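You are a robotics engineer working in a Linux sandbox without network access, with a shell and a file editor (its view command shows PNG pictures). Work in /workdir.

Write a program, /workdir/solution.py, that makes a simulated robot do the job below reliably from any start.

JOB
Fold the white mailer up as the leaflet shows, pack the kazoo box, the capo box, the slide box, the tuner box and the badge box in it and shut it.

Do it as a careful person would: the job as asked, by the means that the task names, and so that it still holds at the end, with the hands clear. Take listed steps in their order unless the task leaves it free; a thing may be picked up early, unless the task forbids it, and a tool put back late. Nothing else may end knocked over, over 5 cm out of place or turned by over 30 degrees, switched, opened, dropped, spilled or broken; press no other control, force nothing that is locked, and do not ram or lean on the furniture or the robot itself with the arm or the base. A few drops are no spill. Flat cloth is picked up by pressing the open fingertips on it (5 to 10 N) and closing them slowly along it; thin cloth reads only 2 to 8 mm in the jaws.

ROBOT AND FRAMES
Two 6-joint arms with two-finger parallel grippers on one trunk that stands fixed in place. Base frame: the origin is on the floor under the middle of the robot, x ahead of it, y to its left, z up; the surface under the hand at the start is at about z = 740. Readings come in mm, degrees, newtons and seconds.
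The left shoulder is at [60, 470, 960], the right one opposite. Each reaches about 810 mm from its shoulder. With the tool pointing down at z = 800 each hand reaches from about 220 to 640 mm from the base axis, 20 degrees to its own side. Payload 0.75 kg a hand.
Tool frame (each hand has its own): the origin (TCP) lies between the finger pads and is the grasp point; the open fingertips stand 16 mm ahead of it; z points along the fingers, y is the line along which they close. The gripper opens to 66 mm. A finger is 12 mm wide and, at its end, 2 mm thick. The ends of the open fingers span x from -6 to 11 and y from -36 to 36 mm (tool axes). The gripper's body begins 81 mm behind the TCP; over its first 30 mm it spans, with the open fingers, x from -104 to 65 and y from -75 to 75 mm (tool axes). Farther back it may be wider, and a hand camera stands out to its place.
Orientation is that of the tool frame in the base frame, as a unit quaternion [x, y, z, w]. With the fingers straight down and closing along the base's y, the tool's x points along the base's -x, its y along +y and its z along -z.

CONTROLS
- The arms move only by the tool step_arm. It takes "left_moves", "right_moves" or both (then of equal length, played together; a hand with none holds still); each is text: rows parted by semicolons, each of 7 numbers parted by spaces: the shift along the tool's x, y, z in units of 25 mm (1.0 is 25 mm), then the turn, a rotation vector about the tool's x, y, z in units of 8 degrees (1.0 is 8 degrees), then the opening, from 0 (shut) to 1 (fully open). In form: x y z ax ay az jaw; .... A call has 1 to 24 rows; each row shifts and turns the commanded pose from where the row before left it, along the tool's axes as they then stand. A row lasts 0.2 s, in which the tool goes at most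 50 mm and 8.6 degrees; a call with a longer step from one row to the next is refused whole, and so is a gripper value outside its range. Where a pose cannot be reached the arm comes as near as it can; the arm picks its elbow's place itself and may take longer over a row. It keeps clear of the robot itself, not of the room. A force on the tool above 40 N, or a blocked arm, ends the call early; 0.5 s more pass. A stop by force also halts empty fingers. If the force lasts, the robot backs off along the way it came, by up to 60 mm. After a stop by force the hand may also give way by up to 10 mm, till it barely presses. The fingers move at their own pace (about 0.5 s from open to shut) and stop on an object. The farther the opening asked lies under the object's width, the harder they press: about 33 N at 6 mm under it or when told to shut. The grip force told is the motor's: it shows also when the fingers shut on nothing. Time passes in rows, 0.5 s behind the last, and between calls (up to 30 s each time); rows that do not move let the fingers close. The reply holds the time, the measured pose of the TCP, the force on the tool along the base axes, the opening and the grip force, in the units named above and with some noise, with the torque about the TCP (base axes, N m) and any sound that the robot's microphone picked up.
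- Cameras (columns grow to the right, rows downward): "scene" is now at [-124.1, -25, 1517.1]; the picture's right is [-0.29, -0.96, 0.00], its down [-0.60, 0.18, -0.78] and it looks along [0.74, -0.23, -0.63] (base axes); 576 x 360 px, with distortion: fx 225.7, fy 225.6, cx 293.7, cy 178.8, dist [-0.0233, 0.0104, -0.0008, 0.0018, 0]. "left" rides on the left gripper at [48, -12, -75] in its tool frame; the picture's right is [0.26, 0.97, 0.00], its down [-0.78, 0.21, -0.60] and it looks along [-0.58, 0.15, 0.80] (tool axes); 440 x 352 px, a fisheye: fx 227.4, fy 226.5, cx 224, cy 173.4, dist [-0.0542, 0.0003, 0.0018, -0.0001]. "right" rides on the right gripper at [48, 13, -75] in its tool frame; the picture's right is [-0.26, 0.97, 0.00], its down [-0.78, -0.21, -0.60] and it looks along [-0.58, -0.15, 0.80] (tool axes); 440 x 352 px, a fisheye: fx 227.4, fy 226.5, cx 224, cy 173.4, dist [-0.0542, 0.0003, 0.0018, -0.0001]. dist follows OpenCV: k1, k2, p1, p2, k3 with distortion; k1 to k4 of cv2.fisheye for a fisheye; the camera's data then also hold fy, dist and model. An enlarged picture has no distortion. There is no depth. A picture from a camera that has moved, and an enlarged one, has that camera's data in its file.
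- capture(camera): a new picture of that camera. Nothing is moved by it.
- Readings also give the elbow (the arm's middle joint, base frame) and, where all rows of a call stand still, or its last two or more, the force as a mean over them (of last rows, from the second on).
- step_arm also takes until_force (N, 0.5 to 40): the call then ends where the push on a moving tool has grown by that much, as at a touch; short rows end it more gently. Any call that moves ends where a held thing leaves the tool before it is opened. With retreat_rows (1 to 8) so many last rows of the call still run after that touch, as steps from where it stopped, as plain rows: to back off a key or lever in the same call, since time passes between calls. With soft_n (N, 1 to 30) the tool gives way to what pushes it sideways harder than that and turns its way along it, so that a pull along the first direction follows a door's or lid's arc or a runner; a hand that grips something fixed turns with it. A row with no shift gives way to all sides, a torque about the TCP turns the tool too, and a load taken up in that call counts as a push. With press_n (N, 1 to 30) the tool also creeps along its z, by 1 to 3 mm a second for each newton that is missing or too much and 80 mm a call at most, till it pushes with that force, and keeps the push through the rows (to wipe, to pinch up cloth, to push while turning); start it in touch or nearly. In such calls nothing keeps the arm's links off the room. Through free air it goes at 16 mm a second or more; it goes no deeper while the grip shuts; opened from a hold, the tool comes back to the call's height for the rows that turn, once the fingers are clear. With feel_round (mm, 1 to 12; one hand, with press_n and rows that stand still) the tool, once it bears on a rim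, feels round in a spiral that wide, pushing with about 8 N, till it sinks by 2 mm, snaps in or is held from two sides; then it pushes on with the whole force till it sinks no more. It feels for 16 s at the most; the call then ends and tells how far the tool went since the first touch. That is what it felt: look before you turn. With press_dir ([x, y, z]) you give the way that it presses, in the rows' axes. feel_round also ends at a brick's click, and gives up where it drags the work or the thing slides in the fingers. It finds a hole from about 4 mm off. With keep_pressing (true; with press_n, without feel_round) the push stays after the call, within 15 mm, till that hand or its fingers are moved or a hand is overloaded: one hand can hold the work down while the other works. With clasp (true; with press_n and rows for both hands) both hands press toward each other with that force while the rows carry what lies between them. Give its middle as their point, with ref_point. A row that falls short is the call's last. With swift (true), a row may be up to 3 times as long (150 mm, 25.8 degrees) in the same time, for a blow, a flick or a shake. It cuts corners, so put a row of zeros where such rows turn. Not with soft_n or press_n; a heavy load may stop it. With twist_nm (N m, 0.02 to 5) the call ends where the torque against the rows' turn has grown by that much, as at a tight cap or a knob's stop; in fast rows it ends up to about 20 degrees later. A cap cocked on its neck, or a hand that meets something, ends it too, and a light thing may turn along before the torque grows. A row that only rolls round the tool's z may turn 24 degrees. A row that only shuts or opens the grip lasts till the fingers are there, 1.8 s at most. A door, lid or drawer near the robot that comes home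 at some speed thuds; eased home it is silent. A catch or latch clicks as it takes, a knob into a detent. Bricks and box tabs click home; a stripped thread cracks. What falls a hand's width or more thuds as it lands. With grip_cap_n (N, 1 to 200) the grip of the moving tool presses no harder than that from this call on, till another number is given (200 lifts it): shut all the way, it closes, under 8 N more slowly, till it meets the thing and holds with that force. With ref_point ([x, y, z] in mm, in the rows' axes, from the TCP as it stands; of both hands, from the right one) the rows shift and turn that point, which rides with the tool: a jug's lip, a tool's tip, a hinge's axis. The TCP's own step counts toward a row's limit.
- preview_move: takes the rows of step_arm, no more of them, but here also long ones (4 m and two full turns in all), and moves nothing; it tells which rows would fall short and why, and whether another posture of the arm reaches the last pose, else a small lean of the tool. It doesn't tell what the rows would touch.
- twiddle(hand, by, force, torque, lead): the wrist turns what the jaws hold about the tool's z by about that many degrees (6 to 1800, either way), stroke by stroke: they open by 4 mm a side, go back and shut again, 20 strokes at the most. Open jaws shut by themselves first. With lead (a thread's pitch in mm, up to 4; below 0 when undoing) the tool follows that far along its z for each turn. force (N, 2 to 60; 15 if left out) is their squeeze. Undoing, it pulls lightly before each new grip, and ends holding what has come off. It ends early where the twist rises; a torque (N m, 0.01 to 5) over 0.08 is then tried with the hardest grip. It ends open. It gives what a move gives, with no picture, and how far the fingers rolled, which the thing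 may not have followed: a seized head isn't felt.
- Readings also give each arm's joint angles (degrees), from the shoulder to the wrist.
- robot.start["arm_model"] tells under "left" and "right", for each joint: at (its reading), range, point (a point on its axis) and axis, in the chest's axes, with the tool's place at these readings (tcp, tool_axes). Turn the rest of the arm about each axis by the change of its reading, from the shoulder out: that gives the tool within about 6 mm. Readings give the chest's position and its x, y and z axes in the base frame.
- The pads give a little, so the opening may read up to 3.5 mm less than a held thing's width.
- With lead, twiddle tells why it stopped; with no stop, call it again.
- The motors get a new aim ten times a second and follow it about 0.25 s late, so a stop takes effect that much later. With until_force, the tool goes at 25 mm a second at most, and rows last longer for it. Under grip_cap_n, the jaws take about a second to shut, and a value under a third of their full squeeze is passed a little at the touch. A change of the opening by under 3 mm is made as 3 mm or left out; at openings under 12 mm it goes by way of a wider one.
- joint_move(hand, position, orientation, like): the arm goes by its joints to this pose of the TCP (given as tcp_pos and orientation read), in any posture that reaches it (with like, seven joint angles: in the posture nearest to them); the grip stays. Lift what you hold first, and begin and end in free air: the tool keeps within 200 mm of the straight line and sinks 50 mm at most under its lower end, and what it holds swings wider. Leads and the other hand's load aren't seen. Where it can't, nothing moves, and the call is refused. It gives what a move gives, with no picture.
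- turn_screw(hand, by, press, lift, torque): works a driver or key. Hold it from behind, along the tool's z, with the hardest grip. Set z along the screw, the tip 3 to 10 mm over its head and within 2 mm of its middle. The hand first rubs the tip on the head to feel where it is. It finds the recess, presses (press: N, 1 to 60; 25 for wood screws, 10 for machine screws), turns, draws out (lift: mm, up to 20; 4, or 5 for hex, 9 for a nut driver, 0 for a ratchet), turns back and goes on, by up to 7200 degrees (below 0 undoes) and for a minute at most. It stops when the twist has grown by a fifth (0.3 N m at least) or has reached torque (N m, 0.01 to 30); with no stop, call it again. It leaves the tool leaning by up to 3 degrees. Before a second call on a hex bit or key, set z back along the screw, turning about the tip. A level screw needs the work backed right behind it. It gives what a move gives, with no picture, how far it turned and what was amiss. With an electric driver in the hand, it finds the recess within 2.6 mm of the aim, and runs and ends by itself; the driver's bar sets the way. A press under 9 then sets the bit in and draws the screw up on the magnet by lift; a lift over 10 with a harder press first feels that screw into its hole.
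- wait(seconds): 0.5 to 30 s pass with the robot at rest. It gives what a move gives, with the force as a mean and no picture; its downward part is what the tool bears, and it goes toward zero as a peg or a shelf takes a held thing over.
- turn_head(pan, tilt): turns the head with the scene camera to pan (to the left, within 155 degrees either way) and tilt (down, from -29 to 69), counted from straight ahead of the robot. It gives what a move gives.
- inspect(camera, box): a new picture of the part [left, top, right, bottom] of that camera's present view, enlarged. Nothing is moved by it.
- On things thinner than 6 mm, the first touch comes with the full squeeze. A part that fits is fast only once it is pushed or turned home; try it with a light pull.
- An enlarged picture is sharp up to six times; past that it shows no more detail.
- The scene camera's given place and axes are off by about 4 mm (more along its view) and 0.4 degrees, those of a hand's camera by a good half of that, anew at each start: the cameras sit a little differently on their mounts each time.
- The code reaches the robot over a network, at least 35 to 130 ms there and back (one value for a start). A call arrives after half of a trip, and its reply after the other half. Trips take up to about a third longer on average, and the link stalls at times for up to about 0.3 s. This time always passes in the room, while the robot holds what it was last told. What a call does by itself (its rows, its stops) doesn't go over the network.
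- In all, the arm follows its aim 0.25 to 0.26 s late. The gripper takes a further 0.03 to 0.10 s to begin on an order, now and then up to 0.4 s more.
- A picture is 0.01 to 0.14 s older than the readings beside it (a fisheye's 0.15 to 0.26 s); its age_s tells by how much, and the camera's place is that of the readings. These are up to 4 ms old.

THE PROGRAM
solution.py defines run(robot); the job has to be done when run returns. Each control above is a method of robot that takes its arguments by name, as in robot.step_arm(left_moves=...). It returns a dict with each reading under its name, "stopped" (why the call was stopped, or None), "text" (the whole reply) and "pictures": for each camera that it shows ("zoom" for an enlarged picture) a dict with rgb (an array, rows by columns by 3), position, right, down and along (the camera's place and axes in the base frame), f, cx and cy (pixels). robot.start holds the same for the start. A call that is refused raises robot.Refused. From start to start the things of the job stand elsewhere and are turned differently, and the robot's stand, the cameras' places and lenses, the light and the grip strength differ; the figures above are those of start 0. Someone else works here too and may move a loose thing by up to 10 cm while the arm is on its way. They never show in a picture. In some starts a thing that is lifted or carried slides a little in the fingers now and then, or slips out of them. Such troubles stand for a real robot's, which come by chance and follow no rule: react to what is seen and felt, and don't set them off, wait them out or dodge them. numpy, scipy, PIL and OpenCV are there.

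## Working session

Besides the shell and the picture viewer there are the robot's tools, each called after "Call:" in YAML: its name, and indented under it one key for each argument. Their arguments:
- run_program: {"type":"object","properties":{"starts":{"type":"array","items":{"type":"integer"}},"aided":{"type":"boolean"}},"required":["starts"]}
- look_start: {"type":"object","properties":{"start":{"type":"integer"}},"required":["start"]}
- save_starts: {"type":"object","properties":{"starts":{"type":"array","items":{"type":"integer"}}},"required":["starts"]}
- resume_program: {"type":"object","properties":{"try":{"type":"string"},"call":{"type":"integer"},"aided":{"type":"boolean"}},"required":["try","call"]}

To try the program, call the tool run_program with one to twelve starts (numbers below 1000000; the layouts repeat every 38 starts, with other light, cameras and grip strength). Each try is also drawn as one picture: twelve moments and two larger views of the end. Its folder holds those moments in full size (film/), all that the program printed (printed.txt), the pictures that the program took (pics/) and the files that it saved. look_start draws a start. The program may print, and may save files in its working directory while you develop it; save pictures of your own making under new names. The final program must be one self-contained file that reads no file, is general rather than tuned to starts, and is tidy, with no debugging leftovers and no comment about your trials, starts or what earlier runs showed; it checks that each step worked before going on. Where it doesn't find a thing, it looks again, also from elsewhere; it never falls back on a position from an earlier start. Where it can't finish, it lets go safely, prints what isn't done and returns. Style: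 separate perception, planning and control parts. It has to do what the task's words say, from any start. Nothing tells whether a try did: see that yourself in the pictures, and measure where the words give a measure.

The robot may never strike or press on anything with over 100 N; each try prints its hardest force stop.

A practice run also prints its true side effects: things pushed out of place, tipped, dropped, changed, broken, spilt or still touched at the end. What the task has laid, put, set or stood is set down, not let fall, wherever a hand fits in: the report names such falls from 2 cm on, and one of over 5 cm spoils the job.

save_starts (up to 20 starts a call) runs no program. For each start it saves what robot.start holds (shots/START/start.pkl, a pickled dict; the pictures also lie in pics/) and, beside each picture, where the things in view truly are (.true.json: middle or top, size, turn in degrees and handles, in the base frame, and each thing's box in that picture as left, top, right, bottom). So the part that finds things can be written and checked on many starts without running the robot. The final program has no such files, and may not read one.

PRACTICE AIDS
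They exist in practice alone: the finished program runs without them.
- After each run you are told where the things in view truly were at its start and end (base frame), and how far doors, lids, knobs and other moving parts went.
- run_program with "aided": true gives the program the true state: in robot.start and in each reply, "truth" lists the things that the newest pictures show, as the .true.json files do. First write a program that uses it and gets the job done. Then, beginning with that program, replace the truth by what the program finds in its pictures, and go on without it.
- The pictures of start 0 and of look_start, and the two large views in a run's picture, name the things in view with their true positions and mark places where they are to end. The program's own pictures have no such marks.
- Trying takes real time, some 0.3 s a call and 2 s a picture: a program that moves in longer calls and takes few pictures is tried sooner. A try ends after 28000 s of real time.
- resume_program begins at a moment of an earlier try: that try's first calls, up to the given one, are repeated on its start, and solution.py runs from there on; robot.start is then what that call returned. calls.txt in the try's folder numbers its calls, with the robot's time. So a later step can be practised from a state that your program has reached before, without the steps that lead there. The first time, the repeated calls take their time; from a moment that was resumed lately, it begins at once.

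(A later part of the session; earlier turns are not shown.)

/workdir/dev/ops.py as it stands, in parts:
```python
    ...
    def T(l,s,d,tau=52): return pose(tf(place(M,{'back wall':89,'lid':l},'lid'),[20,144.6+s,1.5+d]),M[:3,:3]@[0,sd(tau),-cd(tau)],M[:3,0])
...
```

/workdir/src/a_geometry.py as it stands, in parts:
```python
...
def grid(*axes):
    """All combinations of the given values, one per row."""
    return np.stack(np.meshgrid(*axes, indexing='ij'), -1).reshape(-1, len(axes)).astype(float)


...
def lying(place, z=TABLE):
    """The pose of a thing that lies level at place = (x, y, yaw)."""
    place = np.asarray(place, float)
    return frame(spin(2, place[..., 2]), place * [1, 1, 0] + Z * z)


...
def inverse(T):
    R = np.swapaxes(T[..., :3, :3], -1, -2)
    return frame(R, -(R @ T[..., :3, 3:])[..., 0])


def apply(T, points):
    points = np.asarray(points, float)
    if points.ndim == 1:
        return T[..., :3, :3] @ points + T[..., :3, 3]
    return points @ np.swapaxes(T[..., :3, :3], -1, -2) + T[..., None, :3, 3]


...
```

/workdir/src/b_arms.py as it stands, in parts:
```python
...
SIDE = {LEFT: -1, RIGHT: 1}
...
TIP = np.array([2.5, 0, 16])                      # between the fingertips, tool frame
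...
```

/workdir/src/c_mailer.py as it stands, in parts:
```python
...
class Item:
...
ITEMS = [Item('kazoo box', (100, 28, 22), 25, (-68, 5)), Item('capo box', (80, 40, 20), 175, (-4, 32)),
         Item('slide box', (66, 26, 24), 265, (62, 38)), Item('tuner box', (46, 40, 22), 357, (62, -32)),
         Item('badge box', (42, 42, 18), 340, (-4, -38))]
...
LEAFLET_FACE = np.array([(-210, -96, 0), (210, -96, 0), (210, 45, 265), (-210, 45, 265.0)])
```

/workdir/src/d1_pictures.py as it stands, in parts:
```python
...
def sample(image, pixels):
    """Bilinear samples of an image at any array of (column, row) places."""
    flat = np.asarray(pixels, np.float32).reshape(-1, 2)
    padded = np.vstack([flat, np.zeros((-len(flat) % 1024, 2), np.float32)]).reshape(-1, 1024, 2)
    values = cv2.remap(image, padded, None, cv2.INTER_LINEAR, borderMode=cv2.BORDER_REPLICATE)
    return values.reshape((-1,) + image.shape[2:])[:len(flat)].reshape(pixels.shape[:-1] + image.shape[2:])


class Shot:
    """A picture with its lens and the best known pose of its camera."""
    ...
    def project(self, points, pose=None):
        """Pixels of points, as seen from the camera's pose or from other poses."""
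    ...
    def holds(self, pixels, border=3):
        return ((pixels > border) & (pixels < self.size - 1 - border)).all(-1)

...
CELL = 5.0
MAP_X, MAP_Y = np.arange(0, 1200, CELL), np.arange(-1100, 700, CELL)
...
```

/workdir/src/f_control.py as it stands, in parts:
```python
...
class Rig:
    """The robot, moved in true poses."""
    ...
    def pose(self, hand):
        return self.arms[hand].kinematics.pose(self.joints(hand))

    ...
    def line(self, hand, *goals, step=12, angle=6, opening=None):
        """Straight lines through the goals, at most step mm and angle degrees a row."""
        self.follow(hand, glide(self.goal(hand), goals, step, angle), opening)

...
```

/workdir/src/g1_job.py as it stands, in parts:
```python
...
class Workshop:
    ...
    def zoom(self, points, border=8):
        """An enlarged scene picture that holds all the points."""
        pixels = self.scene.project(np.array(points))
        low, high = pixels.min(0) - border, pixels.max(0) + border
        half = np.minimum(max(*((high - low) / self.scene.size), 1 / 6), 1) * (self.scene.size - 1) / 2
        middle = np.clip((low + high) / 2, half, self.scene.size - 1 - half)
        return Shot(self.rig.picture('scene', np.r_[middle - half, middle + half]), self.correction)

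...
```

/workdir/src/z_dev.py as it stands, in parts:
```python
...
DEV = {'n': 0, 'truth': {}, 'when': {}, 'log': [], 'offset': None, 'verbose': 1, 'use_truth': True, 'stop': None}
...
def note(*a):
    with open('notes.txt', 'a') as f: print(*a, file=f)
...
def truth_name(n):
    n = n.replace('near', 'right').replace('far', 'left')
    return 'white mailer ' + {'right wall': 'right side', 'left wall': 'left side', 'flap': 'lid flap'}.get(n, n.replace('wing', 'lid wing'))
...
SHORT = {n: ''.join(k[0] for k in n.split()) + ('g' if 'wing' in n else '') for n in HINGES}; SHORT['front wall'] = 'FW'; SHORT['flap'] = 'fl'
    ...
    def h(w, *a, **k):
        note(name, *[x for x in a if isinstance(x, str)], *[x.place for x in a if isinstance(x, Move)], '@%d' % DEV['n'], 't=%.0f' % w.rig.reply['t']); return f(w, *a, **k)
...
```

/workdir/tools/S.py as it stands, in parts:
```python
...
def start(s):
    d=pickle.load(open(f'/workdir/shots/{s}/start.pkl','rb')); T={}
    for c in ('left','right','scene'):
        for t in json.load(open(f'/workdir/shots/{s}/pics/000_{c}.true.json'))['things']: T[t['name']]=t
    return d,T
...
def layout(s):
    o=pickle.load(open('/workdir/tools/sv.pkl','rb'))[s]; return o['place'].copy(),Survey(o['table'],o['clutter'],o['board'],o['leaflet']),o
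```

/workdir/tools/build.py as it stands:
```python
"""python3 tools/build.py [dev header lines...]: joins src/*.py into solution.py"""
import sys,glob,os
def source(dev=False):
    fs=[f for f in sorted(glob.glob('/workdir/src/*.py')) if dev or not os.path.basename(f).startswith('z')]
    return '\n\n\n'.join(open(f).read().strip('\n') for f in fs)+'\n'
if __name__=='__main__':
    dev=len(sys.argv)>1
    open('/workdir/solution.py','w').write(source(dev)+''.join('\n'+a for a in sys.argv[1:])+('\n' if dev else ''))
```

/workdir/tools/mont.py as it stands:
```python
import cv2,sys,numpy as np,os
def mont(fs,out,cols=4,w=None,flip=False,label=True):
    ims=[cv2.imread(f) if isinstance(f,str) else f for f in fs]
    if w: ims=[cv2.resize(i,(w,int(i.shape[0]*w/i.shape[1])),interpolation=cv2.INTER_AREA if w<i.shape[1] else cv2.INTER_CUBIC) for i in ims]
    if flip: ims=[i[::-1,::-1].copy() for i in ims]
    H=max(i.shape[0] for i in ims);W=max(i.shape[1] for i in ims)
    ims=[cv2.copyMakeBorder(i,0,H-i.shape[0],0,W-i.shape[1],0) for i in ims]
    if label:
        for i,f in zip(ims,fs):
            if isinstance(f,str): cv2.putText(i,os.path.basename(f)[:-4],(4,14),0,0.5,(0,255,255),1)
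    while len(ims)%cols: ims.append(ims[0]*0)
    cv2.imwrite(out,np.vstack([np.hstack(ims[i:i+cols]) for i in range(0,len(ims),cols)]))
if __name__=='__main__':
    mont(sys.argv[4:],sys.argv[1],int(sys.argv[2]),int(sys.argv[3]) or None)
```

View /workdir/view/a.png

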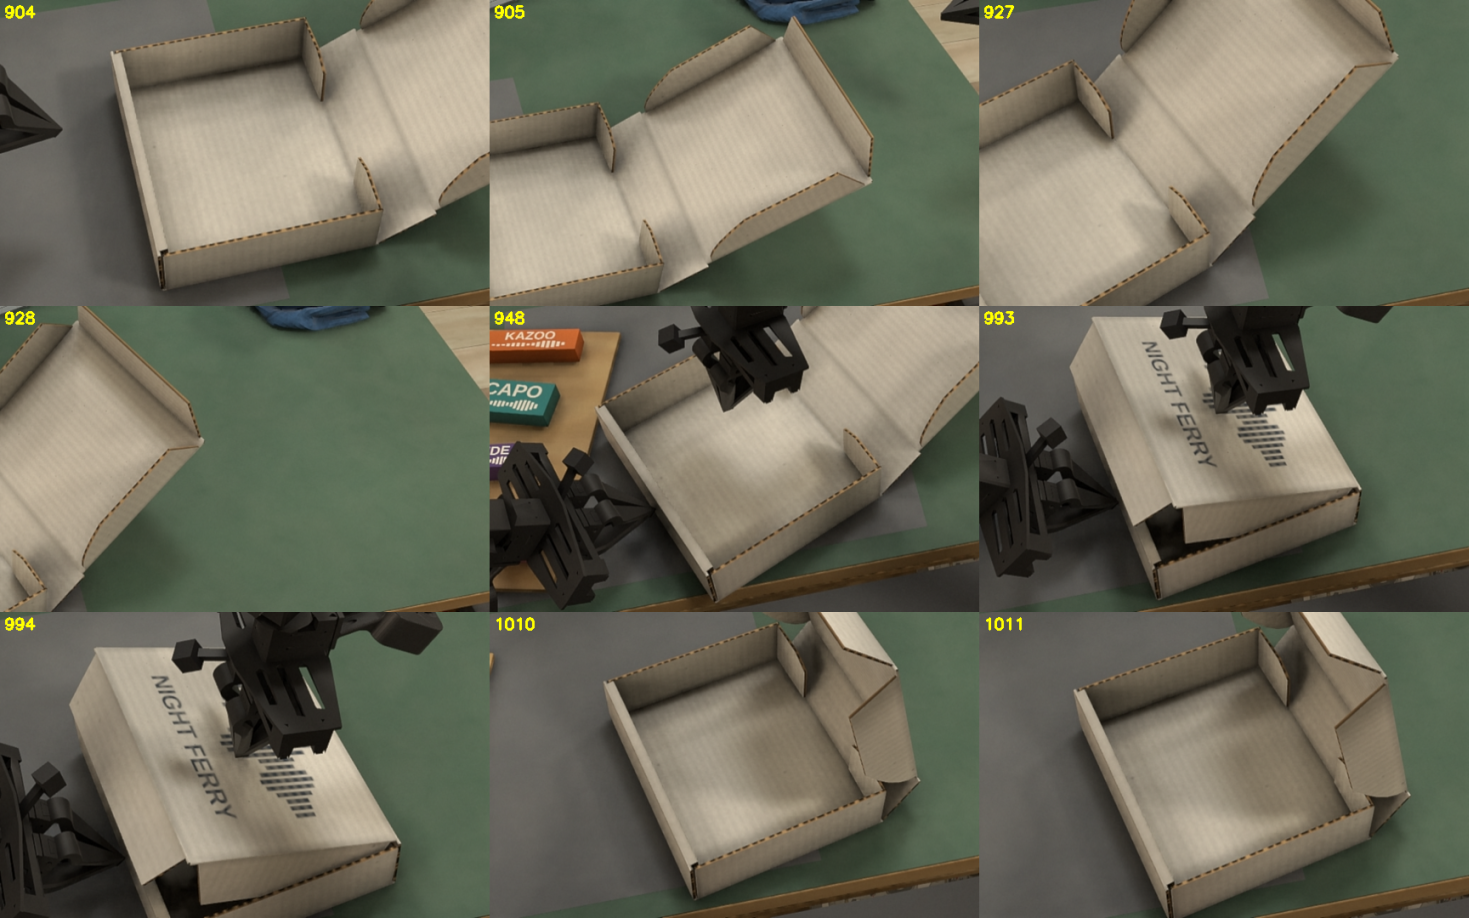

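```bash
cd /workdir; sed -n 254,289p dev/ops.py; cat >> src/zz_exp.py <<'EOF'
def film(method, names, skip=0, rows=24):
    """a scene zoom and the true angles after every longer step_arm inside a method"""
    f = getattr(Job, method)
    def g(w, *a, **k):
        call = Rig.call; n = [0]; Rig.ROWS_PER_CALL = rows
        def c(rig, name, **kw):
            r = call(rig, name, **kw)
            if name == 'step_arm' and max(str(v).count(';') for v in kw.values()) > 0:
                n[0] += 1
                if n[0] > skip:
                    Rig.call = call; w.zoom(apply(w.mailer.pose, grid((-130, 130), (-150, 200), (0, 200))), 0); Rig.call = c; T = DEV['truth']; m = T['white mailer']
                    I = inverse(w.mailer.pose)
                    note('   ', DEV['n'], 'at', np.round(m['centre'][:2]), 'yaw %.0f tilt %.0f' % (m['yaw'] % 360, m['tilt']), ' '.join('%s=%.0f' % (SHORT[n], T[truth_name(n)]['now']) for n in names if DEV['when'].get(truth_name(n)) == DEV['n']),
                         *['%s %s F%s' % (h[0], np.round(apply(I @ rig.pose(h), TIP)), np.round(I[:3, :3] @ r[h + '_contact_force'])) for h in SIDE])
            return r
        Rig.call = c
        try: return f(w, *a, **k)
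        finally: Rig.call = call; Rig.ROWS_PER_CALL = 24
    setattr(Job, method, g)
EOF
python3 tools/build.py "resumed('069_start24',900)" "film('close_lid',['back wall','lid','flap','near back ear','far back ear','near wing','far wing'],3,10)" "only(1)"
```

```text
def sweep(g,h='right'):
    M,A=look(g,'lid'); b,l=A['back wall'],A['lid']
    g.jgo(h,H(None,[0,0,60])@pusher(M,b,l,260,70,20),jaw=0.); g.line(h,pusher(M,b,l,215,70,30),pusher(M,b,l,145,70,15),v=12); g.settle(h)
    for P in ([(b+5,l+2,145,70),(50,8,145,66)],[(62,13,140,62),(76,18,110,60)],[(88,22,60,55),(91,35,50,40)],[(92,50,50,25)],[(92,66,55,15)]):
        g.line(h,*[pusher(M,*p) for p in P],v=8,w=4); lidrep(g,h,P[-1])
def stopW(M,x=30,tau=55): return lambda y,z:pose(tf(M,[x,y,z]),M[:3,:3]@[0,sd(tau),-cd(tau)],M[:3,0],TIP+[3,0,0])
def liftlid(g,h='right',top=100):
    fake(g,'lid flap',58)
    M,A=look(g,'lid flap'); n='lid flap'; f=A[n]
    def W(o,b,dep=18):
        l=max(b-90,0); P=place(M,{'back wall':b-l,'lid':l,n:f-12*min(b/70,1)},n)
        up=place(M,{'back wall':b},'back wall')[:3,1]*min(b/20,1)*2
        return H(None,up)@P@pose([0,363.5-dep,1.5],[-sd(o[1]),-cd(o[1]),0],[0,0,o[0]])
    o=max([(a,b) for a in(1,-1) for b in(0,15,30,40)],key=lambda o:min(10,feasible(g,h,[W(o,0,-60)]+[W(o,b) for b in range(0,top+6,10)]))-.01*o[1]); print('o',o)
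    g.jgo(h,W(o,0,-60),jaw=.45); g.line(h,W(o,0),v=8); g.settle(h); g.grip(h,0,5,grip_cap_n=15); b0=0
    for b in (45,80,top):
        g.jrun({h:g.qs(h,[W(o,x) for x in np.arange(b0+2.5,b+.1,2.5)])}); b0=b; g.settle(h,1); lidrep(g,h,b)
    g.jrun({h:g.qs(h,[W(o,x) for x in np.arange(top-3,32,-3)])}); g.grip(h,.4); g.line(h,W(o,33,-50),v=10); fake(g,'back wall',30); lidrep(g,h,'off')
def close(g):
    L,R='left','right'; h=R; M,A=look(g,'lid'); b,l=A['back wall'],A['lid']; S=stopW(M,20,48)
    g.jgo(L,S(-150,110),jaw=0.); g.line(L,S(-108,30),v=10); g.settle(L); g.line(L,S(-95,30),v=4)
    g.jgo(h,H(None,[0,0,90])@pusher(M,b,l,260,70,20),jaw=0.); g.line(h,pusher(M,b,l,215,70,30),pusher(M,b,l,145,70,15),v=12); g.settle(h)
    for P in ([(b+5,l+2,145,70),(50,4,145,66),(62,6,140,62),(80,8,120,60)],[(88,14,70,58),(91,28,60,45)],[(92,50,60,25)],[(91,60,80,12),(91,65,100,10)]):
        g.line(h,*[pusher(M,*p) for p in P],v=8,w=4); g.settle(h,1); lidrep(g,h,P[-1],tf(inv(M)@g.now(R),TIP)-tf(inv(M)@g.goal(R),TIP))
    g.save('c0')
def tuck2(g):
    L,R='left','right'; h=R; M,A=look(g,'lid'); S=stopW(M,20,48)
    def T(l,s,d,tau=52): return pose(tf(place(M,{'back wall':89,'lid':l},'lid'),[20,144.6+s,1.5+d]),M[:3,:3]@[0,sd(tau),-cd(tau)],M[:3,0])
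    g.line(L,S(-150,50),T(65,220,30),v=10); g.settle(L)
    g.line(L,T(65,178,30),v=4); g.settle(L,1); lidrep(g,L,'flap');  g.line(L,T(65,163,29),v=4); g.settle(L,1); lidrep(g,L,'flap')
    for l2,s,d in ((75,165,24),(81,169,17)):
        P=g.via(R,[pusher(M,91,l2,100,10)],2); Q=g.via(L,[T(l2,s,d)],3)
        g.jrun({R:g.qs(R,P),L:g.qs(L,Q)}); lidrep(g,h,l2)
    g.line(L,S(-140,100),v=10); lidrep(g,h,'left off'); g.save('c1')
    g.line(R,pusher(M,91,90,100,5),pusher(M,91,90,100,5,-8),v=3); lidrep(g,h,'down')
    g.line(R,pusher(M,91,90,100,5,60),v=3); lidrep(g,h,'up'); g.call('wait',seconds=20); lidrep(g,h,'later')
```

Call:
resume_program:
  try: "069_start24"
  call: 900
  aided: true

```text
start 24: the program ran to its end; ended at 1604 s after 45 calls; force stops 0; side effects: none; picture: runs/070_start24/film.png
truly, at the start (base frame, mm): white mailer middle [394.0, -132.0, 741.0], turned -165.0 degrees; kazoo box middle [549.0, 202.0, 760.0], turned -100.0 degrees; white mailer inside top [395.0, -134.0, 743.0], turned -165.0 degrees; capo box middle [478.0, 219.0, 759.0], turned -107.0 degrees; slide box middle [407.0, 236.0, 761.0], turned -98.0 degrees; tuner box middle [342.0, 297.0, 760.0], turned -106.0 degrees; badge box middle [322.0, 211.0, 758.0], turned -99.0 degrees; white mailer front wall middle [364.0, -18.0, 741.0], turned to -0.0 degrees (shut 90.0, open 0.0); order board middle [434.0, 230.0, 744.0], turned -103.0 degrees; white mailer wall top middle [357.0, 11.0, 741.0], turned to -0.0 degrees (shut 90.0, open 0.0); white mailer inner wall middle [349.0, 39.0, 741.0], turned to -0.0 degrees (shut 90.0, open 0.0); white mailer right front ear middle [236.0, -52.0, 741.0], turned to -0.0 degrees (shut 90.0, open 0.0);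 white mailer right side middle [265.0, -166.0, 741.0], turned to 0.0 degrees (shut 90.0, open 0.0); white mailer left front ear middle [493.0, 15.0, 741.0], turned to -0.0 degrees (shut 90.0, open 0.0); white mailer left side middle [523.0, -99.0, 741.0], turned to 0.0 degrees (shut 90.0, open 0.0); white mailer back wall middle [424.0, -247.0, 741.0], turned to -0.0 degrees (shut 90.0, open 0.0)
truly, at the end (base frame, mm): white mailer middle [363.0, 17.0, 741.0], turned -158.0 degrees; kazoo box middle [549.0, 203.0, 760.0], turned -100.0 degrees; white mailer inside top [364.0, 15.0, 743.0], turned -158.0 degrees; capo box middle [478.0, 219.0, 759.0], turned -107.0 degrees; slide box middle [407.0, 236.0, 761.0], turned -98.0 degrees; tuner box middle [342.0, 297.0, 760.0], turned -106.0 degrees; badge box middle [322.0, 211.0, 758.0], turned -99.0 degrees; white mailer lid flap middle [462.0, -226.0, 904.0], turned to 67.0 degrees (shut 90.0, open 0.0); white mailer right lid wing middle [340.0, -199.0, 847.0], turned to 86.6 degrees (shut 90.0, open 0.0)
truly, parts that move: white mailer front wall turns from 90 (shut) to 0 (open) degrees: -0 at the start, -0 to 90.6 on the way, 89.5 at the end; white mailer wall top turns from 90 (shut) to 0 (open) degrees: -0 at the start, -0 to 80.3 on the way, 79.9 at the end; white mailer inner wall turns from 90 (shut) to 0 (open) degrees: -0 at the start, -0 to 109.9 on the way, 99.2 at the end; white mailer right front ear turns from 90 (shut) to 0 (open) degrees: -0 at the start, -0 to 90.8 on the way, 89.6 at the end; white mailer right side turns from 90 (shut) to 0 (open) degrees: 0 at the start, 0 to 92 on the way, 88.7 at the end; white mailer left front ear turns from 90 (shut) to 0 (open) degrees: -0 at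 the start, -0 to 97.2 on the way, 89.6 at the end; white mailer left side turns from 90 (shut) to 0 (open) degrees: 0 at the start, 0 to 88.8 on the way, 88.7 at the end; white mailer back wall turns from 90 (shut) to 0 (open) degrees: -0 at the start, -0.8 to 91.5 on the way, 57.9 at the end
STOP call 936 stopped in row 6 (right hand): the arm was blocked (hand on something outside); the commanded pose is now the 
lid: stopped in row 6 (right hand): the arm was blocked (hand on something outside); the comman
Stopping: too many attempts. Not done: lid.
```

```bash
cd /workdir; cat runs/070_start24/notes.txt | head -60
```

```text
close_lid @900 t=1543
    905 at [ 402. -150.] yaw 182 tilt 0 l=-1 fl=67 l [  19. -147.  111.] F[ 3. -3.  3.] r [ 29. 366. 232.] F[ 7. -6. -2.]
    907 at [ 402. -150.] yaw 182 tilt 0 l=-1 fl=67 l [  19. -147.  111.] F[ 2. -4.  2.] r [  1. 381. 210.] F[ 7. -7.  0.]
  look 908 (405,-147,181.7) FW=90 wt=80 iw=99 bw=30 fl=67 nw=89 nwg=87 nfe=90 nbe=88 fw=89 fwg=93 ffe=90 fbe=89 
    911 at [ 402. -150.] yaw 182 tilt 0 fl=67 nbe=88 l [  21. -107.   34.] F[ 5. -8.  4.] r [  1. 382. 210.] F[ 6. -6.  0.]
    914 at [ 401. -152.] yaw 182 tilt 0 fl=67 nbe=88 l [ 20. -96.  31.] F[ 4. -7.  4.] r [  0. 382. 210.] F[ 4. -4.  0.]
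    916 at [ 401. -152.] yaw 182 tilt 0 l=-1 fl=67 l [ 20. -95.  30.] F[ 3. -6.  4.] r [ -4. 333. 113.] F[-6.  5. -2.]
    918 at [ 401. -153.] yaw 183 tilt 0 l=-1 fl=67 nwg=87 fwg=93 l [ 20. -95.  30.] F[ 4. -5.  3.] r [ -4. 276.  94.] F[-6.  3. -1.]
    922 at [ 401. -153.] yaw 183 tilt 0 l=1 fl=67 nwg=87 fwg=93 l [ 19. -95.  30.] F[ 2. -4.  2.] r [ -4. 235. 140.] F[-8.  4. -6.]
    924 at [ 402. -155.] yaw 184 tilt 3 l=3 fl=67 nwg=87 fwg=93 l [ 19. -95.  30.] F[ 3. -4.  3.] r [ -3. 175. 177.] F[-9.  4. -4.]
    926 at [ 407. -158.] yaw 187 tilt 20 bw=62 l=3 nbe=88 nwg=87 l [ 19. -95.  30.] F[ 1. -2.  2.] r [ -2. 111. 174.] F[-3.  1. -4.]
    929 at [ 412. -157.] yaw 188 tilt 23 bw=90 l=1 nbe=90 fbe=90 l [ 20. -95.  29.] F[ 1. -3.  1.] r [ -5.  77. 117.] F[ 1.  3. -4.]
    931 at [ 413. -152.] yaw 189 tilt 21 bw=90 l=1 nbe=90 fbe=90 l [ 17. -98.  26.] F[ 0. -6.  0.] r [-11.  74. 113.] F[ 2.  9. -2.]
    934 at [ 414. -138.] yaw 192 tilt 16 bw=91 l=1 nbe=118 fbe=118 l [  14. -107.   14.] F[  1. -16.  -2.] r [-22.  66. 101.] F[ 2. 24. 11.]
STOP call 936 stopped in row 6 (right hand): the arm was blocked (hand on something outside); the commanded pose is now the 
    937 at [ 421. -132.] yaw 195 tilt 12 bw=91 l=5 nbe=106 fbe=106 l [  11. -112.   10.] F[ 2. -4.  1.] r [-34.  66.  90.] F[-8. -2.  0.]
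SETBACK stopped in row 6 (right hand): the arm was blocked (hand on something outside); the comman
let_go @938 t=1589
  look 944 (366,20,202.0) bw=58 
let_go @945 t=1604
end 945 cpu 5
```

```bash
cd /workdir; cat src/d1_pictures.py; cat tools/S.py
```

```text
# ======================================================================================================
# Perception: pictures
# ======================================================================================================

def stated_pose(picture):
    u, _, v = np.linalg.svd(np.array([picture['right'], picture['down'], picture['along']]).T)
    return frame(u @ v, picture['position'])


def sample(image, pixels):
    """Bilinear samples of an image at any array of (column, row) places."""
    flat = np.asarray(pixels, np.float32).reshape(-1, 2)
    padded = np.vstack([flat, np.zeros((-len(flat) % 1024, 2), np.float32)]).reshape(-1, 1024, 2)
    values = cv2.remap(image, padded, None, cv2.INTER_LINEAR, borderMode=cv2.BORDER_REPLICATE)
    return values.reshape((-1,) + image.shape[2:])[:len(flat)].reshape(pixels.shape[:-1] + image.shape[2:])


class Shot:
    """A picture with its lens and the best known pose of its camera."""

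    def __init__(self, picture, correction=np.eye(4)):
        self.picture = picture
        self.rgb = picture['rgb'].astype(np.float32)
        self.pose = stated_pose(picture) @ correction
        self.size = np.array(self.rgb.shape[1::-1])

    def project(self, points, pose=None):
        """Pixels of points, as seen from the camera's pose or from other poses."""
        lens = self.picture
        x, y, z = np.moveaxis(apply(inverse(self.pose if pose is None else pose), points), -1, 0)
        if lens.get('model') == 'fisheye':
            r = np.hypot(x, y) + 1e-9
            angle = np.arctan2(r, z)
            scale = angle * np.polyval([*lens['dist'][3::-1], 1], angle ** 2) / r
            a, b = x * scale, y * scale
        else:
            a, b = x / np.maximum(z, 1), y / np.maximum(z, 1)
            if lens.get('model') == 'radial':
                k1, k2, p1, p2, k3 = lens['dist']
                r2 = a * a + b * b
                scale = np.polyval([k3, k2, k1, 1], r2)
                a, b = (a * scale + 2 * p1 * a * b + p2 * (r2 + 2 * a * a),
                        b * scale + 2 * p2 * a * b + p1 * (r2 + 2 * b * b))
        return np.stack([lens['f'] * a + lens['cx'], lens.get('fy', lens['f']) * b + lens['cy']], -1)

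    def holds(self, pixels, border=3):
        return ((pixels > border) & (pixels < self.size - 1 - border)).all(-1)

    def cross_directions(self, points, tangents, pose=None):
        """Pixels of points on edges, and the unit normals of those edges in the picture."""
        pixels = self.project(points, pose)
        along = unit(self.project(points + tangents, pose) - pixels)
        return pixels, along[..., ::-1] * [1, -1]


class EdgeMap:
    """How clearly a picture shows an edge of a given direction at each pixel, from 0 to 1."""
    DIRECTIONS = 12

    def __init__(self, shot, faint=0.02):
        self.shot = shot
        logarithm = cv2.GaussianBlur(np.log(shot.rgb + 25), (0, 0), 0.7)
        gx, gy = (cv2.Sobel(logarithm, cv2.CV_32F, *order, scale=1 / 8) for order in ((1, 0), (0, 1)))
        channels = []
        for angle in np.arange(self.DIRECTIONS) * 180 / self.DIRECTIONS:
            c, s = float(cosd(angle)), float(sind(angle))
            kernel = cv2.warpAffine(np.pad(np.ones((7, 1), np.float32) / 7, ((0, 0), (3, 3))),
                                    cv2.getRotationMatrix2D((3, 3), -angle, 1), (7, 7))
            across, along = (norm(cv2.filter2D(g, -1, kernel)) / 3 ** 0.5 for g in (gx * c + gy * s, gy * c - gx * s))
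            strength = np.maximum(across - 1.5 * along, 0)
            channels.append(strength ** 2 / (strength ** 2 + faint ** 2))
        self.layers = {0: np.stack(channels, -1)}

    def layer(self, slack):
        """The map with every edge smeared over slack pixels."""
        if slack not in self.layers:
            disc = cv2.getStructuringElement(cv2.MORPH_ELLIPSE, (2 * (slack // 2) + 1,) * 2)
            self.layers[slack] = cv2.GaussianBlur(cv2.dilate(self.layers[0], disc), (0, 0), slack / 2)
        return self.layers[slack]

    def evidence(self, points, tangents, slack=0):
        pixels, normals = self.shot.cross_directions(points, tangents)
        direction = np.rint(atand(normals[..., 1], normals[..., 0]) * self.DIRECTIONS / 180).astype(int)
        u, v = np.moveaxis(np.rint(np.clip(pixels, 0, self.shot.size - 1)).astype(int), -1, 0)
        return self.layer(slack)[v, u, direction % self.DIRECTIONS] * self.shot.holds(pixels, 1)


def in_batches(function, rows, size=2000):
    return np.concatenate([function(rows[i:i + size]) for i in range(0, len(rows), size)])


# ======================================================================================================
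# Perception: the flat blank, which also serves to calibrate the cameras and arms
# ======================================================================================================

BLANK_RIM, BLANK_NORMALS = rim_samples(BLANK_OUTLINE, 6, 14)
CELL = 5.0
MAP_X, MAP_Y = np.arange(0, 1200, CELL), np.arange(-1100, 700, CELL)


def top_view(shot, z=TABLE):
    """The picture spread out over the map of the table; black where it does not reach."""
    pixels = shot.project(grid(MAP_X, MAP_Y, [z])).reshape(len(MAP_X), len(MAP_Y), 2)
    smooth = cv2.GaussianBlur(shot.rgb, (0, 0), shot.picture['f'] / 600)
    return sample(smooth, pixels) * shot.holds(pixels, 1)[..., None]


def map_cells(points):
    """Row and column of points in the map of the table."""
    return (np.asarray(points)[..., :2] - [MAP_X[0], MAP_Y[0]]) / CELL


def map_mask(polygon):
    mask = np.zeros((len(MAP_X), len(MAP_Y)), np.uint8)
    return cv2.fillPoly(mask, [np.rint(map_cells(polygon)[:, ::-1]).astype(np.int32)], 1) > 0


def find_blank(shot):
    """The rough place of the flat blank, and how well its shape fits there (1 is perfect)."""
    paleness = top_view(shot).min(2)
    white = np.percentile(paleness[:160, 40:260], 96)
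    votes = np.clip((paleness / white - 0.7) * 6, -1, 1).astype(np.float32)
    votes[paleness < 0.25 * white] = -0.3
    reach, best = 80, (-1, None)
    votes = np.pad(votes, reach, constant_values=-0.3)
    for yaw in range(0, 360, 3):
        corners = np.array(BLANK_OUTLINE) @ spin(2, yaw)[:2, :2].T / CELL + reach
        shape = cv2.fillPoly(np.zeros((2 * reach + 1,) * 2, np.float32), [np.rint(corners[:, ::-1]).astype(np.int32)], 1)
        inner, halo = cv2.erode(shape, np.ones((9, 9))), cv2.dilate(shape, np.ones((9, 9))) - shape
        template = (shape / shape.sum() + (shape - inner) / (shape - inner).sum() - 2 * halo / halo.sum()) / 4
        _, fit, _, (column, row) = cv2.minMaxLoc(cv2.matchTemplate(votes, template, cv2.TM_CCORR))
        if fit > best[0]:
            best = fit, np.array([MAP_X[row], MAP_Y[column], yaw])
    return best[1], best[0]


@dataclass
class Sighting:
    """Points of the blank's rim, and the lines in a picture on which they were seen."""
    shot: Shot
    points: np.ndarray
    pixels: np.ndarray
    normals: np.ndarray

    def misfit(self, camera, bloom=0.0):
        return ((self.shot.project(self.points, camera) - self.pixels) * self.normals).sum(1) + bloom


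def trace_blank(shot, camera, blank, reach):
    """Looks up to reach pixels to either side of the expected rim for the step from white to the table."""
    points, outward = apply(blank, BLANK_RIM + Z * CARD), BLANK_NORMALS @ blank[:3, :3].T
    pixels, normals = shot.cross_directions(points, np.cross(outward, Z), camera)
    normals *= np.sign(((shot.project(points + outward, camera) - pixels) * normals).sum(1))[:, None]
    steps = np.arange(-reach - 3, reach + 3.01, 0.5)
    colours = sample(shot.rgb, pixels[:, None] + normals[:, None] * steps[:, None])
    pale, white = colours.min(2), np.percentile(shot.rgb.min(2), 97)
    drop = (pale[:, :-12] + pale[:, 2:-10] + pale[:, 4:-8] - pale[:, 8:-4] - pale[:, 10:-2] - pale[:, 12:]) / 3
    merit = np.minimum(drop, 2.5 * (pale[:, 5:-7] - pale[:, 7:-5])) * (1 - 0.3 * np.abs(steps[6:-6]) / reach)
    merit *= (pale[:, 1:-11] > 0.6 * white) & (colours[:, 11:-1].max(2) > 0.26 * white)
    best = merit.argmax(1)
    profile = np.take_along_axis(pale, best[:, None] + np.arange(1, 12), 1)
    whiteness = (profile[:, 1:-1] - profile[:, -1:]) / (profile[:, :1] - profile[:, -1:] + 1e-3)
    offset = steps[best + 6] + (np.clip(whiteness, 0, 1).sum(1) - 4.5) / 2
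    ahead = unit(apply(inverse(camera), points))[:, 2] > 0.55
    keep = (merit.max(1) > 0.15 * white) & shot.holds(pixels, 5) & ahead
    return Sighting(shot, points[keep], (pixels + normals * offset[:, None])[keep], normals[keep])


def aim_at_blank(shot, camera, blank):
    """The turn of the camera about itself at which the blank's rim parts white from darker best."""
    poses = camera @ frame(turn(grid(span(-10, 10, 1), span(-10, 10, 1), span(-6, 6, 3))))
    rim, outward = apply(blank, BLANK_RIM[::2] + Z * CARD), BLANK_NORMALS[::2] @ blank[:3, :3].T
    pale = cv2.GaussianBlur(shot.rgb.min(2), (0, 0), 2)
    pale = np.maximum(pale, 0.45 * np.percentile(pale, 97))
    inside, outside = shot.project(rim - 6 * outward, poses), shot.project(rim + 6 * outward, poses)
    return poses[((sample(pale, inside) - sample(pale, outside)) * shot.holds(outside)).sum(1).argmax()]


def fit_camera(shot, camera, blank, reaches):
    """The camera's pose from the blank's rim, and the share of the rim's points that agree with it."""
    for reach in reaches:
        sighting = trace_blank(shot, camera, blank, reach)
        if len(sighting.points) < 20:
            return camera, 0.0
        x = robust_fit(lambda x: sighting.misfit(camera @ nudge(x), x[6]), [10] * 3 + [2] * 3 + [0.3], 0.12 * reach)
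        camera = camera @ nudge(x)
    return camera, float(np.sum(np.abs(sighting.misfit(camera, x[6])) < 0.8)) / len(BLANK_RIM)


def level_scene_camera(shot, place):
    """The blank's exact place, and the correction of the scene camera's pose that lays it on the table."""
    camera, share = fit_camera(shot, shot.pose, lying(place), (16, 10, 6, 4, 3))
    sighting = trace_blank(shot, camera, lying(place), 3)

    def residuals(x):
        return sighting.misfit(lying(place) @ inverse(lying(place + x[6:9])) @ shot.pose @ nudge(x), x[9])

    x = np.zeros(10)
    for softness in (30, 3, 0.5):
        x = robust_fit(residuals, [3, 3, 5, 0.5, 0.5, 0.5, 100, 100, 30, 0.5], softness, x)
    return place + x[6:9], nudge(x), share


class ArmCalibration:
    """Finds an arm's joint offsets from what its hand camera sees of the flat blank."""
    SPREAD = [3] * 6 + [5] * 3 + [2.5] * 3 + [0.4] * 3 + [0.4]

    def __init__(self, hand, blank):
        self.hand, self.blank = hand, blank
        self.x = np.zeros(len(self.SPREAD))     # joint offsets, displacement, the camera's seat, bloom
        self.views, self.sightings = [], []

    @property
    def kinematics(self):
        return Kinematics(self.hand, self.x[:6].copy(), self.x[6:9].copy())

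    def camera(self, x, q, mount):
        return Kinematics(self.hand, x[:6], x[6:9]).pose(q) @ mount @ nudge(x[9:15])

    def add(self, shot, q, mount):
        """Takes in a picture, if the blank is found in it."""
        camera = aim_at_blank(shot, self.camera(self.x, q, mount), self.blank)
        camera, share = fit_camera(shot, camera, self.blank, (16, 10, 6, 4, 3, 3))
        sighting = trace_blank(shot, camera, self.blank, 3)
        if share > 0.2 and share * len(BLANK_RIM) > 0.8 * len(sighting.points):
            self.views.append((q, mount))
            self.sightings.append(sighting)
            self.solve((20, 4, 1))

    def residuals(self, x):
        return np.concatenate([s.misfit(self.camera(x, *view), x[15]) for s, view in zip(self.sightings, self.views)])

    def solve(self, softnesses):
        for softness in softnesses:
            self.x = robust_fit(self.residuals, self.SPREAD, softness, self.x, 2)

    def error(self):
        """The typical misfit in pixels."""
        return float(np.median(np.abs(self.residuals(self.x)))) if self.views else np.inf


# ======================================================================================================
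# Perception: the table and what else stands on it
# ======================================================================================================

TABLE_DEPTH, HIDDEN_BY_TRUNK = 790.0, 245.0


@dataclass
class Survey:
    table: np.ndarray       # masks over the map
    clutter: np.ndarray
    board: np.ndarray
    leaflet: np.ndarray     # place


def wire_samples(corners, step):
    """Points and tangents along a line through the corners."""
    corners = np.array(corners, float)
    pieces = [(a + unit(b - a) * s, unit(b - a)) for a, b in zip(corners, corners[1:])
              for s in span(step / 3, norm(b - a) - step / 3, step)]
    return np.array([p for p, _ in pieces]), np.array([t for _, t in pieces])


def find_leaflet(shot):
    """The place at which the frame of the standing leaflet best meets edges, with a pale face within."""
    face = LEAFLET_FACE
    points, tangents = wire_samples([*face, face[0]], 30)
    inner = face.mean(0) + 0.85 * (points[::2] - face.mean(0))
    edges, colours = EdgeMap(shot, 0.04), cv2.GaussianBlur(shot.rgb, (0, 0), 2)
    pale = np.clip((2 * colours.min(2) - colours.max(2)) / 90, 0, 1)

    def merit(places, slack):
        poses = lying(places)
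        rim = edges.evidence(apply(poses, points), apply(frame(poses[:, :3, :3]), tangents), slack)
        return rim.mean(1) + sample(pale, shot.project(apply(poses, inner))).mean(1)

    places = grid(span(520, 1100, 14), span(-550, 350, 14), span(-126, -54, 6))
    seeds = places[np.argsort(-in_batches(lambda p: merit(p, 6), places))[:40]]
    for step, slack in ((5, 3), (2, 0)):
        places = (seeds[:, None] + grid(*[span(-2, 2, 1)] * 3) * [step, step, step / 3]).reshape(-1, 3)
        seeds = places[np.argsort(-in_batches(lambda p: merit(p, slack), places))[:40]]
    return seeds[0]


def survey_table(shot, blank):
    """Where the green table lies, and where things other than the blank take up room on it."""
    red, green, blue = np.moveaxis(top_view(shot) + 8, 2, 0)
    felt = ndimage.binary_opening((green > 1.045 * np.maximum(red, blue)) & (green > 55), iterations=3)
    labels, count = ndimage.label(felt)
    areas = ndimage.sum(felt, labels, range(1, count + 1))
    felt = np.isin(labels, 1 + np.flatnonzero(areas > 0.08 * areas.max()))
    (near, far), (right, left) = (axis[felt.sum(1 - i) > 3][[0, -1]] for i, axis in enumerate((MAP_X, MAP_Y)))
    if near < HIDDEN_BY_TRUNK:
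        near = np.clip(far - TABLE_DEPTH, 150, near)
    table = map_mask([(near, right), (far, right), (far, left), (near, left)])
    coloured = (red > 1.3 * blue) & (red > 1.06 * green) | (blue > 1.22 * red) & (blue > green)
    card = ndimage.binary_dilation(map_mask(apply(blank, np.c_[BLANK_OUTLINE, np.zeros(len(BLANK_OUTLINE))])))
    clutter = ndimage.binary_opening(coloured & table & ~card, iterations=2)
    clutter = ndimage.binary_fill_holes(ndimage.binary_closing(clutter, iterations=5))
    wood = clutter & (red > 1.3 * blue) & (red < 1.42 * green) & (green > 1.15 * blue)
    labels, count = ndimage.label(ndimage.binary_opening(wood))
    patch = labels == 1 + np.argmax(ndimage.sum(wood, labels, range(1, count + 1)))
    corners = cv2.boxPoints(cv2.minAreaRect(np.argwhere(patch).astype(np.int32)))
    board = map_mask(corners * CELL + [MAP_X[0], MAP_Y[0]])
    return Survey(table, clutter & ~ndimage.binary_dilation(board, iterations=2), board, find_leaflet(shot))
"""from S import *: everything in src, plus helpers"""
import sys,glob,os,pickle,json,time
for _f in sorted(glob.glob('/workdir/src/*.py')): exec(compile(open(_f).read(),_f,'exec'),globals())
from mont import mont
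np.set_printoptions(suppress=True,linewidth=200,precision=1)
def start(s):
    d=pickle.load(open(f'/workdir/shots/{s}/start.pkl','rb')); T={}
    for c in ('left','right','scene'):
        for t in json.load(open(f'/workdir/shots/{s}/pics/000_{c}.true.json'))['things']: T[t['name']]=t
    return d,T
def pic(f):
    p=json.load(open(f[:-3]+'json')); p['rgb']=cv2.imread(f)[...,::-1].copy(); return p
def dots(im,uv,c=(0,0,255),k=1):
    for u in np.reshape(uv,(-1,2)):
        if np.isfinite(u).all() and abs(u).max()<1e4: cv2.circle(im,(int(round(((u[0]+.5)*k-.5)*8)),int(round(((u[1]+.5)*k-.5)*8))),5,c,-1,cv2.LINE_AA,3)
def show_survey(shot,place,sv,label):
    im=(255*(top_view(shot)/255)**.7).astype('u1')[...,::-1].copy()
    for m,c in ((sv.table,(255,255,0)),(sv.clutter,(0,0,255)),(sv.board,(255,0,0)),(map_mask(apply(lying(place),np.c_[BLANK_OUTLINE,np.zeros(len(BLANK_OUTLINE))])),(255,0,255))):
        im[m&~ndimage.binary_erosion(m)]=c
    f=apply(lying(sv.leaflet),LEAFLET_FACE); o=shot.pose[:3,3]; f=o+(f-o)*((740-o[2])/(f[:,2:]-o[2]))
    cv2.polylines(im,[map_cells(f)[:,::-1].astype('i4')],True,(0,255,255))
    im=im[230:20:-1,335:15:-1].copy(); cv2.putText(im,str(label),(5,20),0,.6,(255,255,0),2); return im
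sys.modules['<run_path>']=sys.modules[__name__]
def picmap(D):
    calls=[int(l.split()[0]) for l in open(D+'calls.txt') if l.split()[-1] in('capture','inspect')]; fs=sorted(glob.glob(D+'pics/*.png'),key=lambda f:int(os.path.basename(f).split('_')[0]))
    fs=[f for f in fs if not os.path.basename(f).startswith('000')]; return dict(zip(calls[::-1],fs[::-1]))
def layout(s):
    o=pickle.load(open('/workdir/tools/sv.pkl','rb'))[s]; return o['place'].copy(),Survey(o['table'],o['clutter'],o['board'],o['leaflet']),o
```

```bash
cd /workdir/tools; cat > t11.py <<'EOF'
from S import *
import colorsys
R={}
for s in range(38):
    d,T=start(s); sh=Shot(d['pictures']['scene'])
    for it in ITEMS+[Item('order board',(280,150,9),0,())]:
        t=T.get(it.name)
        if not t: continue
        P=apply(lying([*t['centre'][:2],t['yaw']],t['centre'][2]+it.size[2]/2),grid(np.linspace(-.35,.35,7)*it.size[0],np.linspace(-.3,.3,5)*it.size[1],[0]))
        uv=sh.project(P)
        if not sh.holds(uv).all(): continue
        c=sample(sh.rgb,uv); c=c[np.argsort(c.min(1)/c.max(1))[len(c)//4 if it.hue else len(c)//2]]
        if c.max()<50: continue
        h,sa,v=colorsys.rgb_to_hsv(*c); R.setdefault(it.name,[]).append([(h*360+60)%360-60,sa*100,v,t['centre'][0],t['centre'][1],t['yaw']%180])
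for n,r in R.items():
    r=np.array(r); print(n,len(r),*[np.percentile(r[:,i],[0,10,50,90,100]).round().astype(int) for i in range(6)])
print({k:v for k,v in T['kazoo box'].items()})
EOF
python3 t11.py; sed -n 190,199p ../dev/ops.py; python3 - <<'EOF'
import cv2,glob
f=sorted(glob.glob('/workdir/runs/063_start*/pics/00[5-9]_zoom.png'))+sorted(glob.glob('/workdir/runs/063_start*/pics/01[0-2]_zoom.png')); print(f)
EOF
```

```text
kazoo box 38 [20 22 24 26 31] [49 53 62 69 70] [137 183 222 248 252] [217 297 450 556 610] [-50  29 123 288 344] [  0   7  80 161 179]
capo box 38 [149 156 166 178 181] [23 27 32 41 44] [118 136 164 193 224] [289 355 421 504 561] [  8  60 136 234 277] [  1  10  85 172 179]
slide box 38 [-58 -47  17 288 298] [19 21 24 29 31] [ 67  92 141 175 204] [315 354 419 507 554] [  5  57 146 237 281] [  1   7  80 126 177]
tuner box 38 [ 4  5  7 11 14] [49 53 62 69 76] [ 62 146 185 214 246] [242 296 432 555 596] [-43  33 135 291 353] [  0   6  85 170 178]
badge box 38 [-8 -1  6 13 26] [18 27 34 38 51] [125 187 219 246 254] [229 297 416 532 627] [-43  18 153 288 343] [  0   6  79 125 176]
order board 36 [  8  22  38 165 180] [29 31 36 40 44] [102 127 154 208 254] [333 345 421 507 553] [ 22  68 156 232 275] [  1   6  82 166 179]
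{'name': 'kazoo box', 'centre': [301.0, 91.0, 760.0], 'size': [100.0, 28.0, 22.0], 'yaw': 109.0, 'tilt': 0, 'foot_top_z': [749.0, 771.0], 'box': [184, 247, 224, 278]}
def shift(g,h,name,to,yaw,high):
    g.zoom(g.T[name]['centre'],12); b=g.T[name]; c=np.array([*b['centre'][:2],b['foot_top_z'][0]]); w=b['size'][1]
    W=lambda p,a,z:pose(np.add(p,[0,0,6+z]),[0,0,-1],[-sd(a),cd(a),0])
    def best(p,a): return max((a,a+180),key=lambda a:feasible(g,h,[W(p,a,0),W(p,a,high)]))
    a0,a1=best(c,b['yaw']),best(to,yaw); jaw=min(w+18,66)/66
    g.jgo(h,W(c,a0,high),jaw=jaw); g.line(h,W(c,a0,30),v=12); g.settle(h); g.line(h,W(c,a0,0),v=6); g.grip(h,0,6,grip_cap_n=15)
    g.line(h,W(c,a0,high),v=10); o=g.r[h+'_opening']; g.jgo(h,W(to,a1,high)); g.line(h,W(to,a1,25),v=10); g.settle(h); g.line(h,W(to,a1,-1),v=4)
    g.grip(h,(w+12)/66); g.line(h,W(to,a1,high),v=12)
    if os.environ.get('DRY'): b['centre'][:2]=to[:2]; b['yaw']=yaw; b['foot_top_z'][0]=to[2]
    g.zoom(to,14); b=g.T[name]; print(h,name,o,np.array(b['centre'][:2])-to[:2],wrap(2*(b['yaw']-yaw))/2,b['tilt'])
['/workdir/runs/063_start0/pics/012_zoom.png', '/workdir/runs/063_start21/pics/012_zoom.png', '/workdir/runs/063_start24/pics/012_zoom.png', '/workdir/runs/063_start7/pics/012_zoom.png']
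```

```bash
cd /workdir/tools; cat > t12.py <<'EOF'
from S import *
ims=[]
for s in range(38):
    p,sv,o=layout(s); d,T=start(s); im=np.full((150,200,3),255,'u1'); k=5
    f=lambda P:np.rint(np.c_[(420-np.array(P)[:,1])/k,(850-np.array(P)[:,0])/k]).astype('i4')
    for m,c in ((sv.table,(200,240,200)),(sv.clutter,(0,0,255)),(sv.board,(120,180,230))):
        P=np.argwhere(m)*CELL+[MAP_X[0],MAP_Y[0]]; u=f(P); ok=(u>=0).all(1)&(u<[200,150]).all(1); im[u[ok,1],u[ok,0]]=c
    for it,c in zip(ITEMS,((0,100,255),(150,150,0),(150,0,100),(0,0,180),(200,100,255))):
        t=T[it.name]; cv2.fillPoly(im,[f(apply(lying([*t['centre'][:2],t['yaw']]),np.array([[1,1,0],[1,-1,0],[-1,-1,0],[-1,1,0]])*it.size/2))],c)
    cv2.polylines(im,[f(apply(lying(sv.leaflet),LEAFLET_FACE))],True,(0,0,0)); cv2.line(im,(84,0),(84,150),(180,180,180)); cv2.putText(im,str(s),(3,15),0,.5,(0,0,0)); cv2.rectangle(im,(0,0),(199,149),(0,0,0)); ims.append(im[:,:150])
ims+=[ims[0]*0]*2
cv2.imwrite('/workdir/view/a.png',np.vstack([np.hstack(ims[i:i+8]) for i in range(0,40,8)]))
EOF
python3 t12.py
```

```text
(no output)
```

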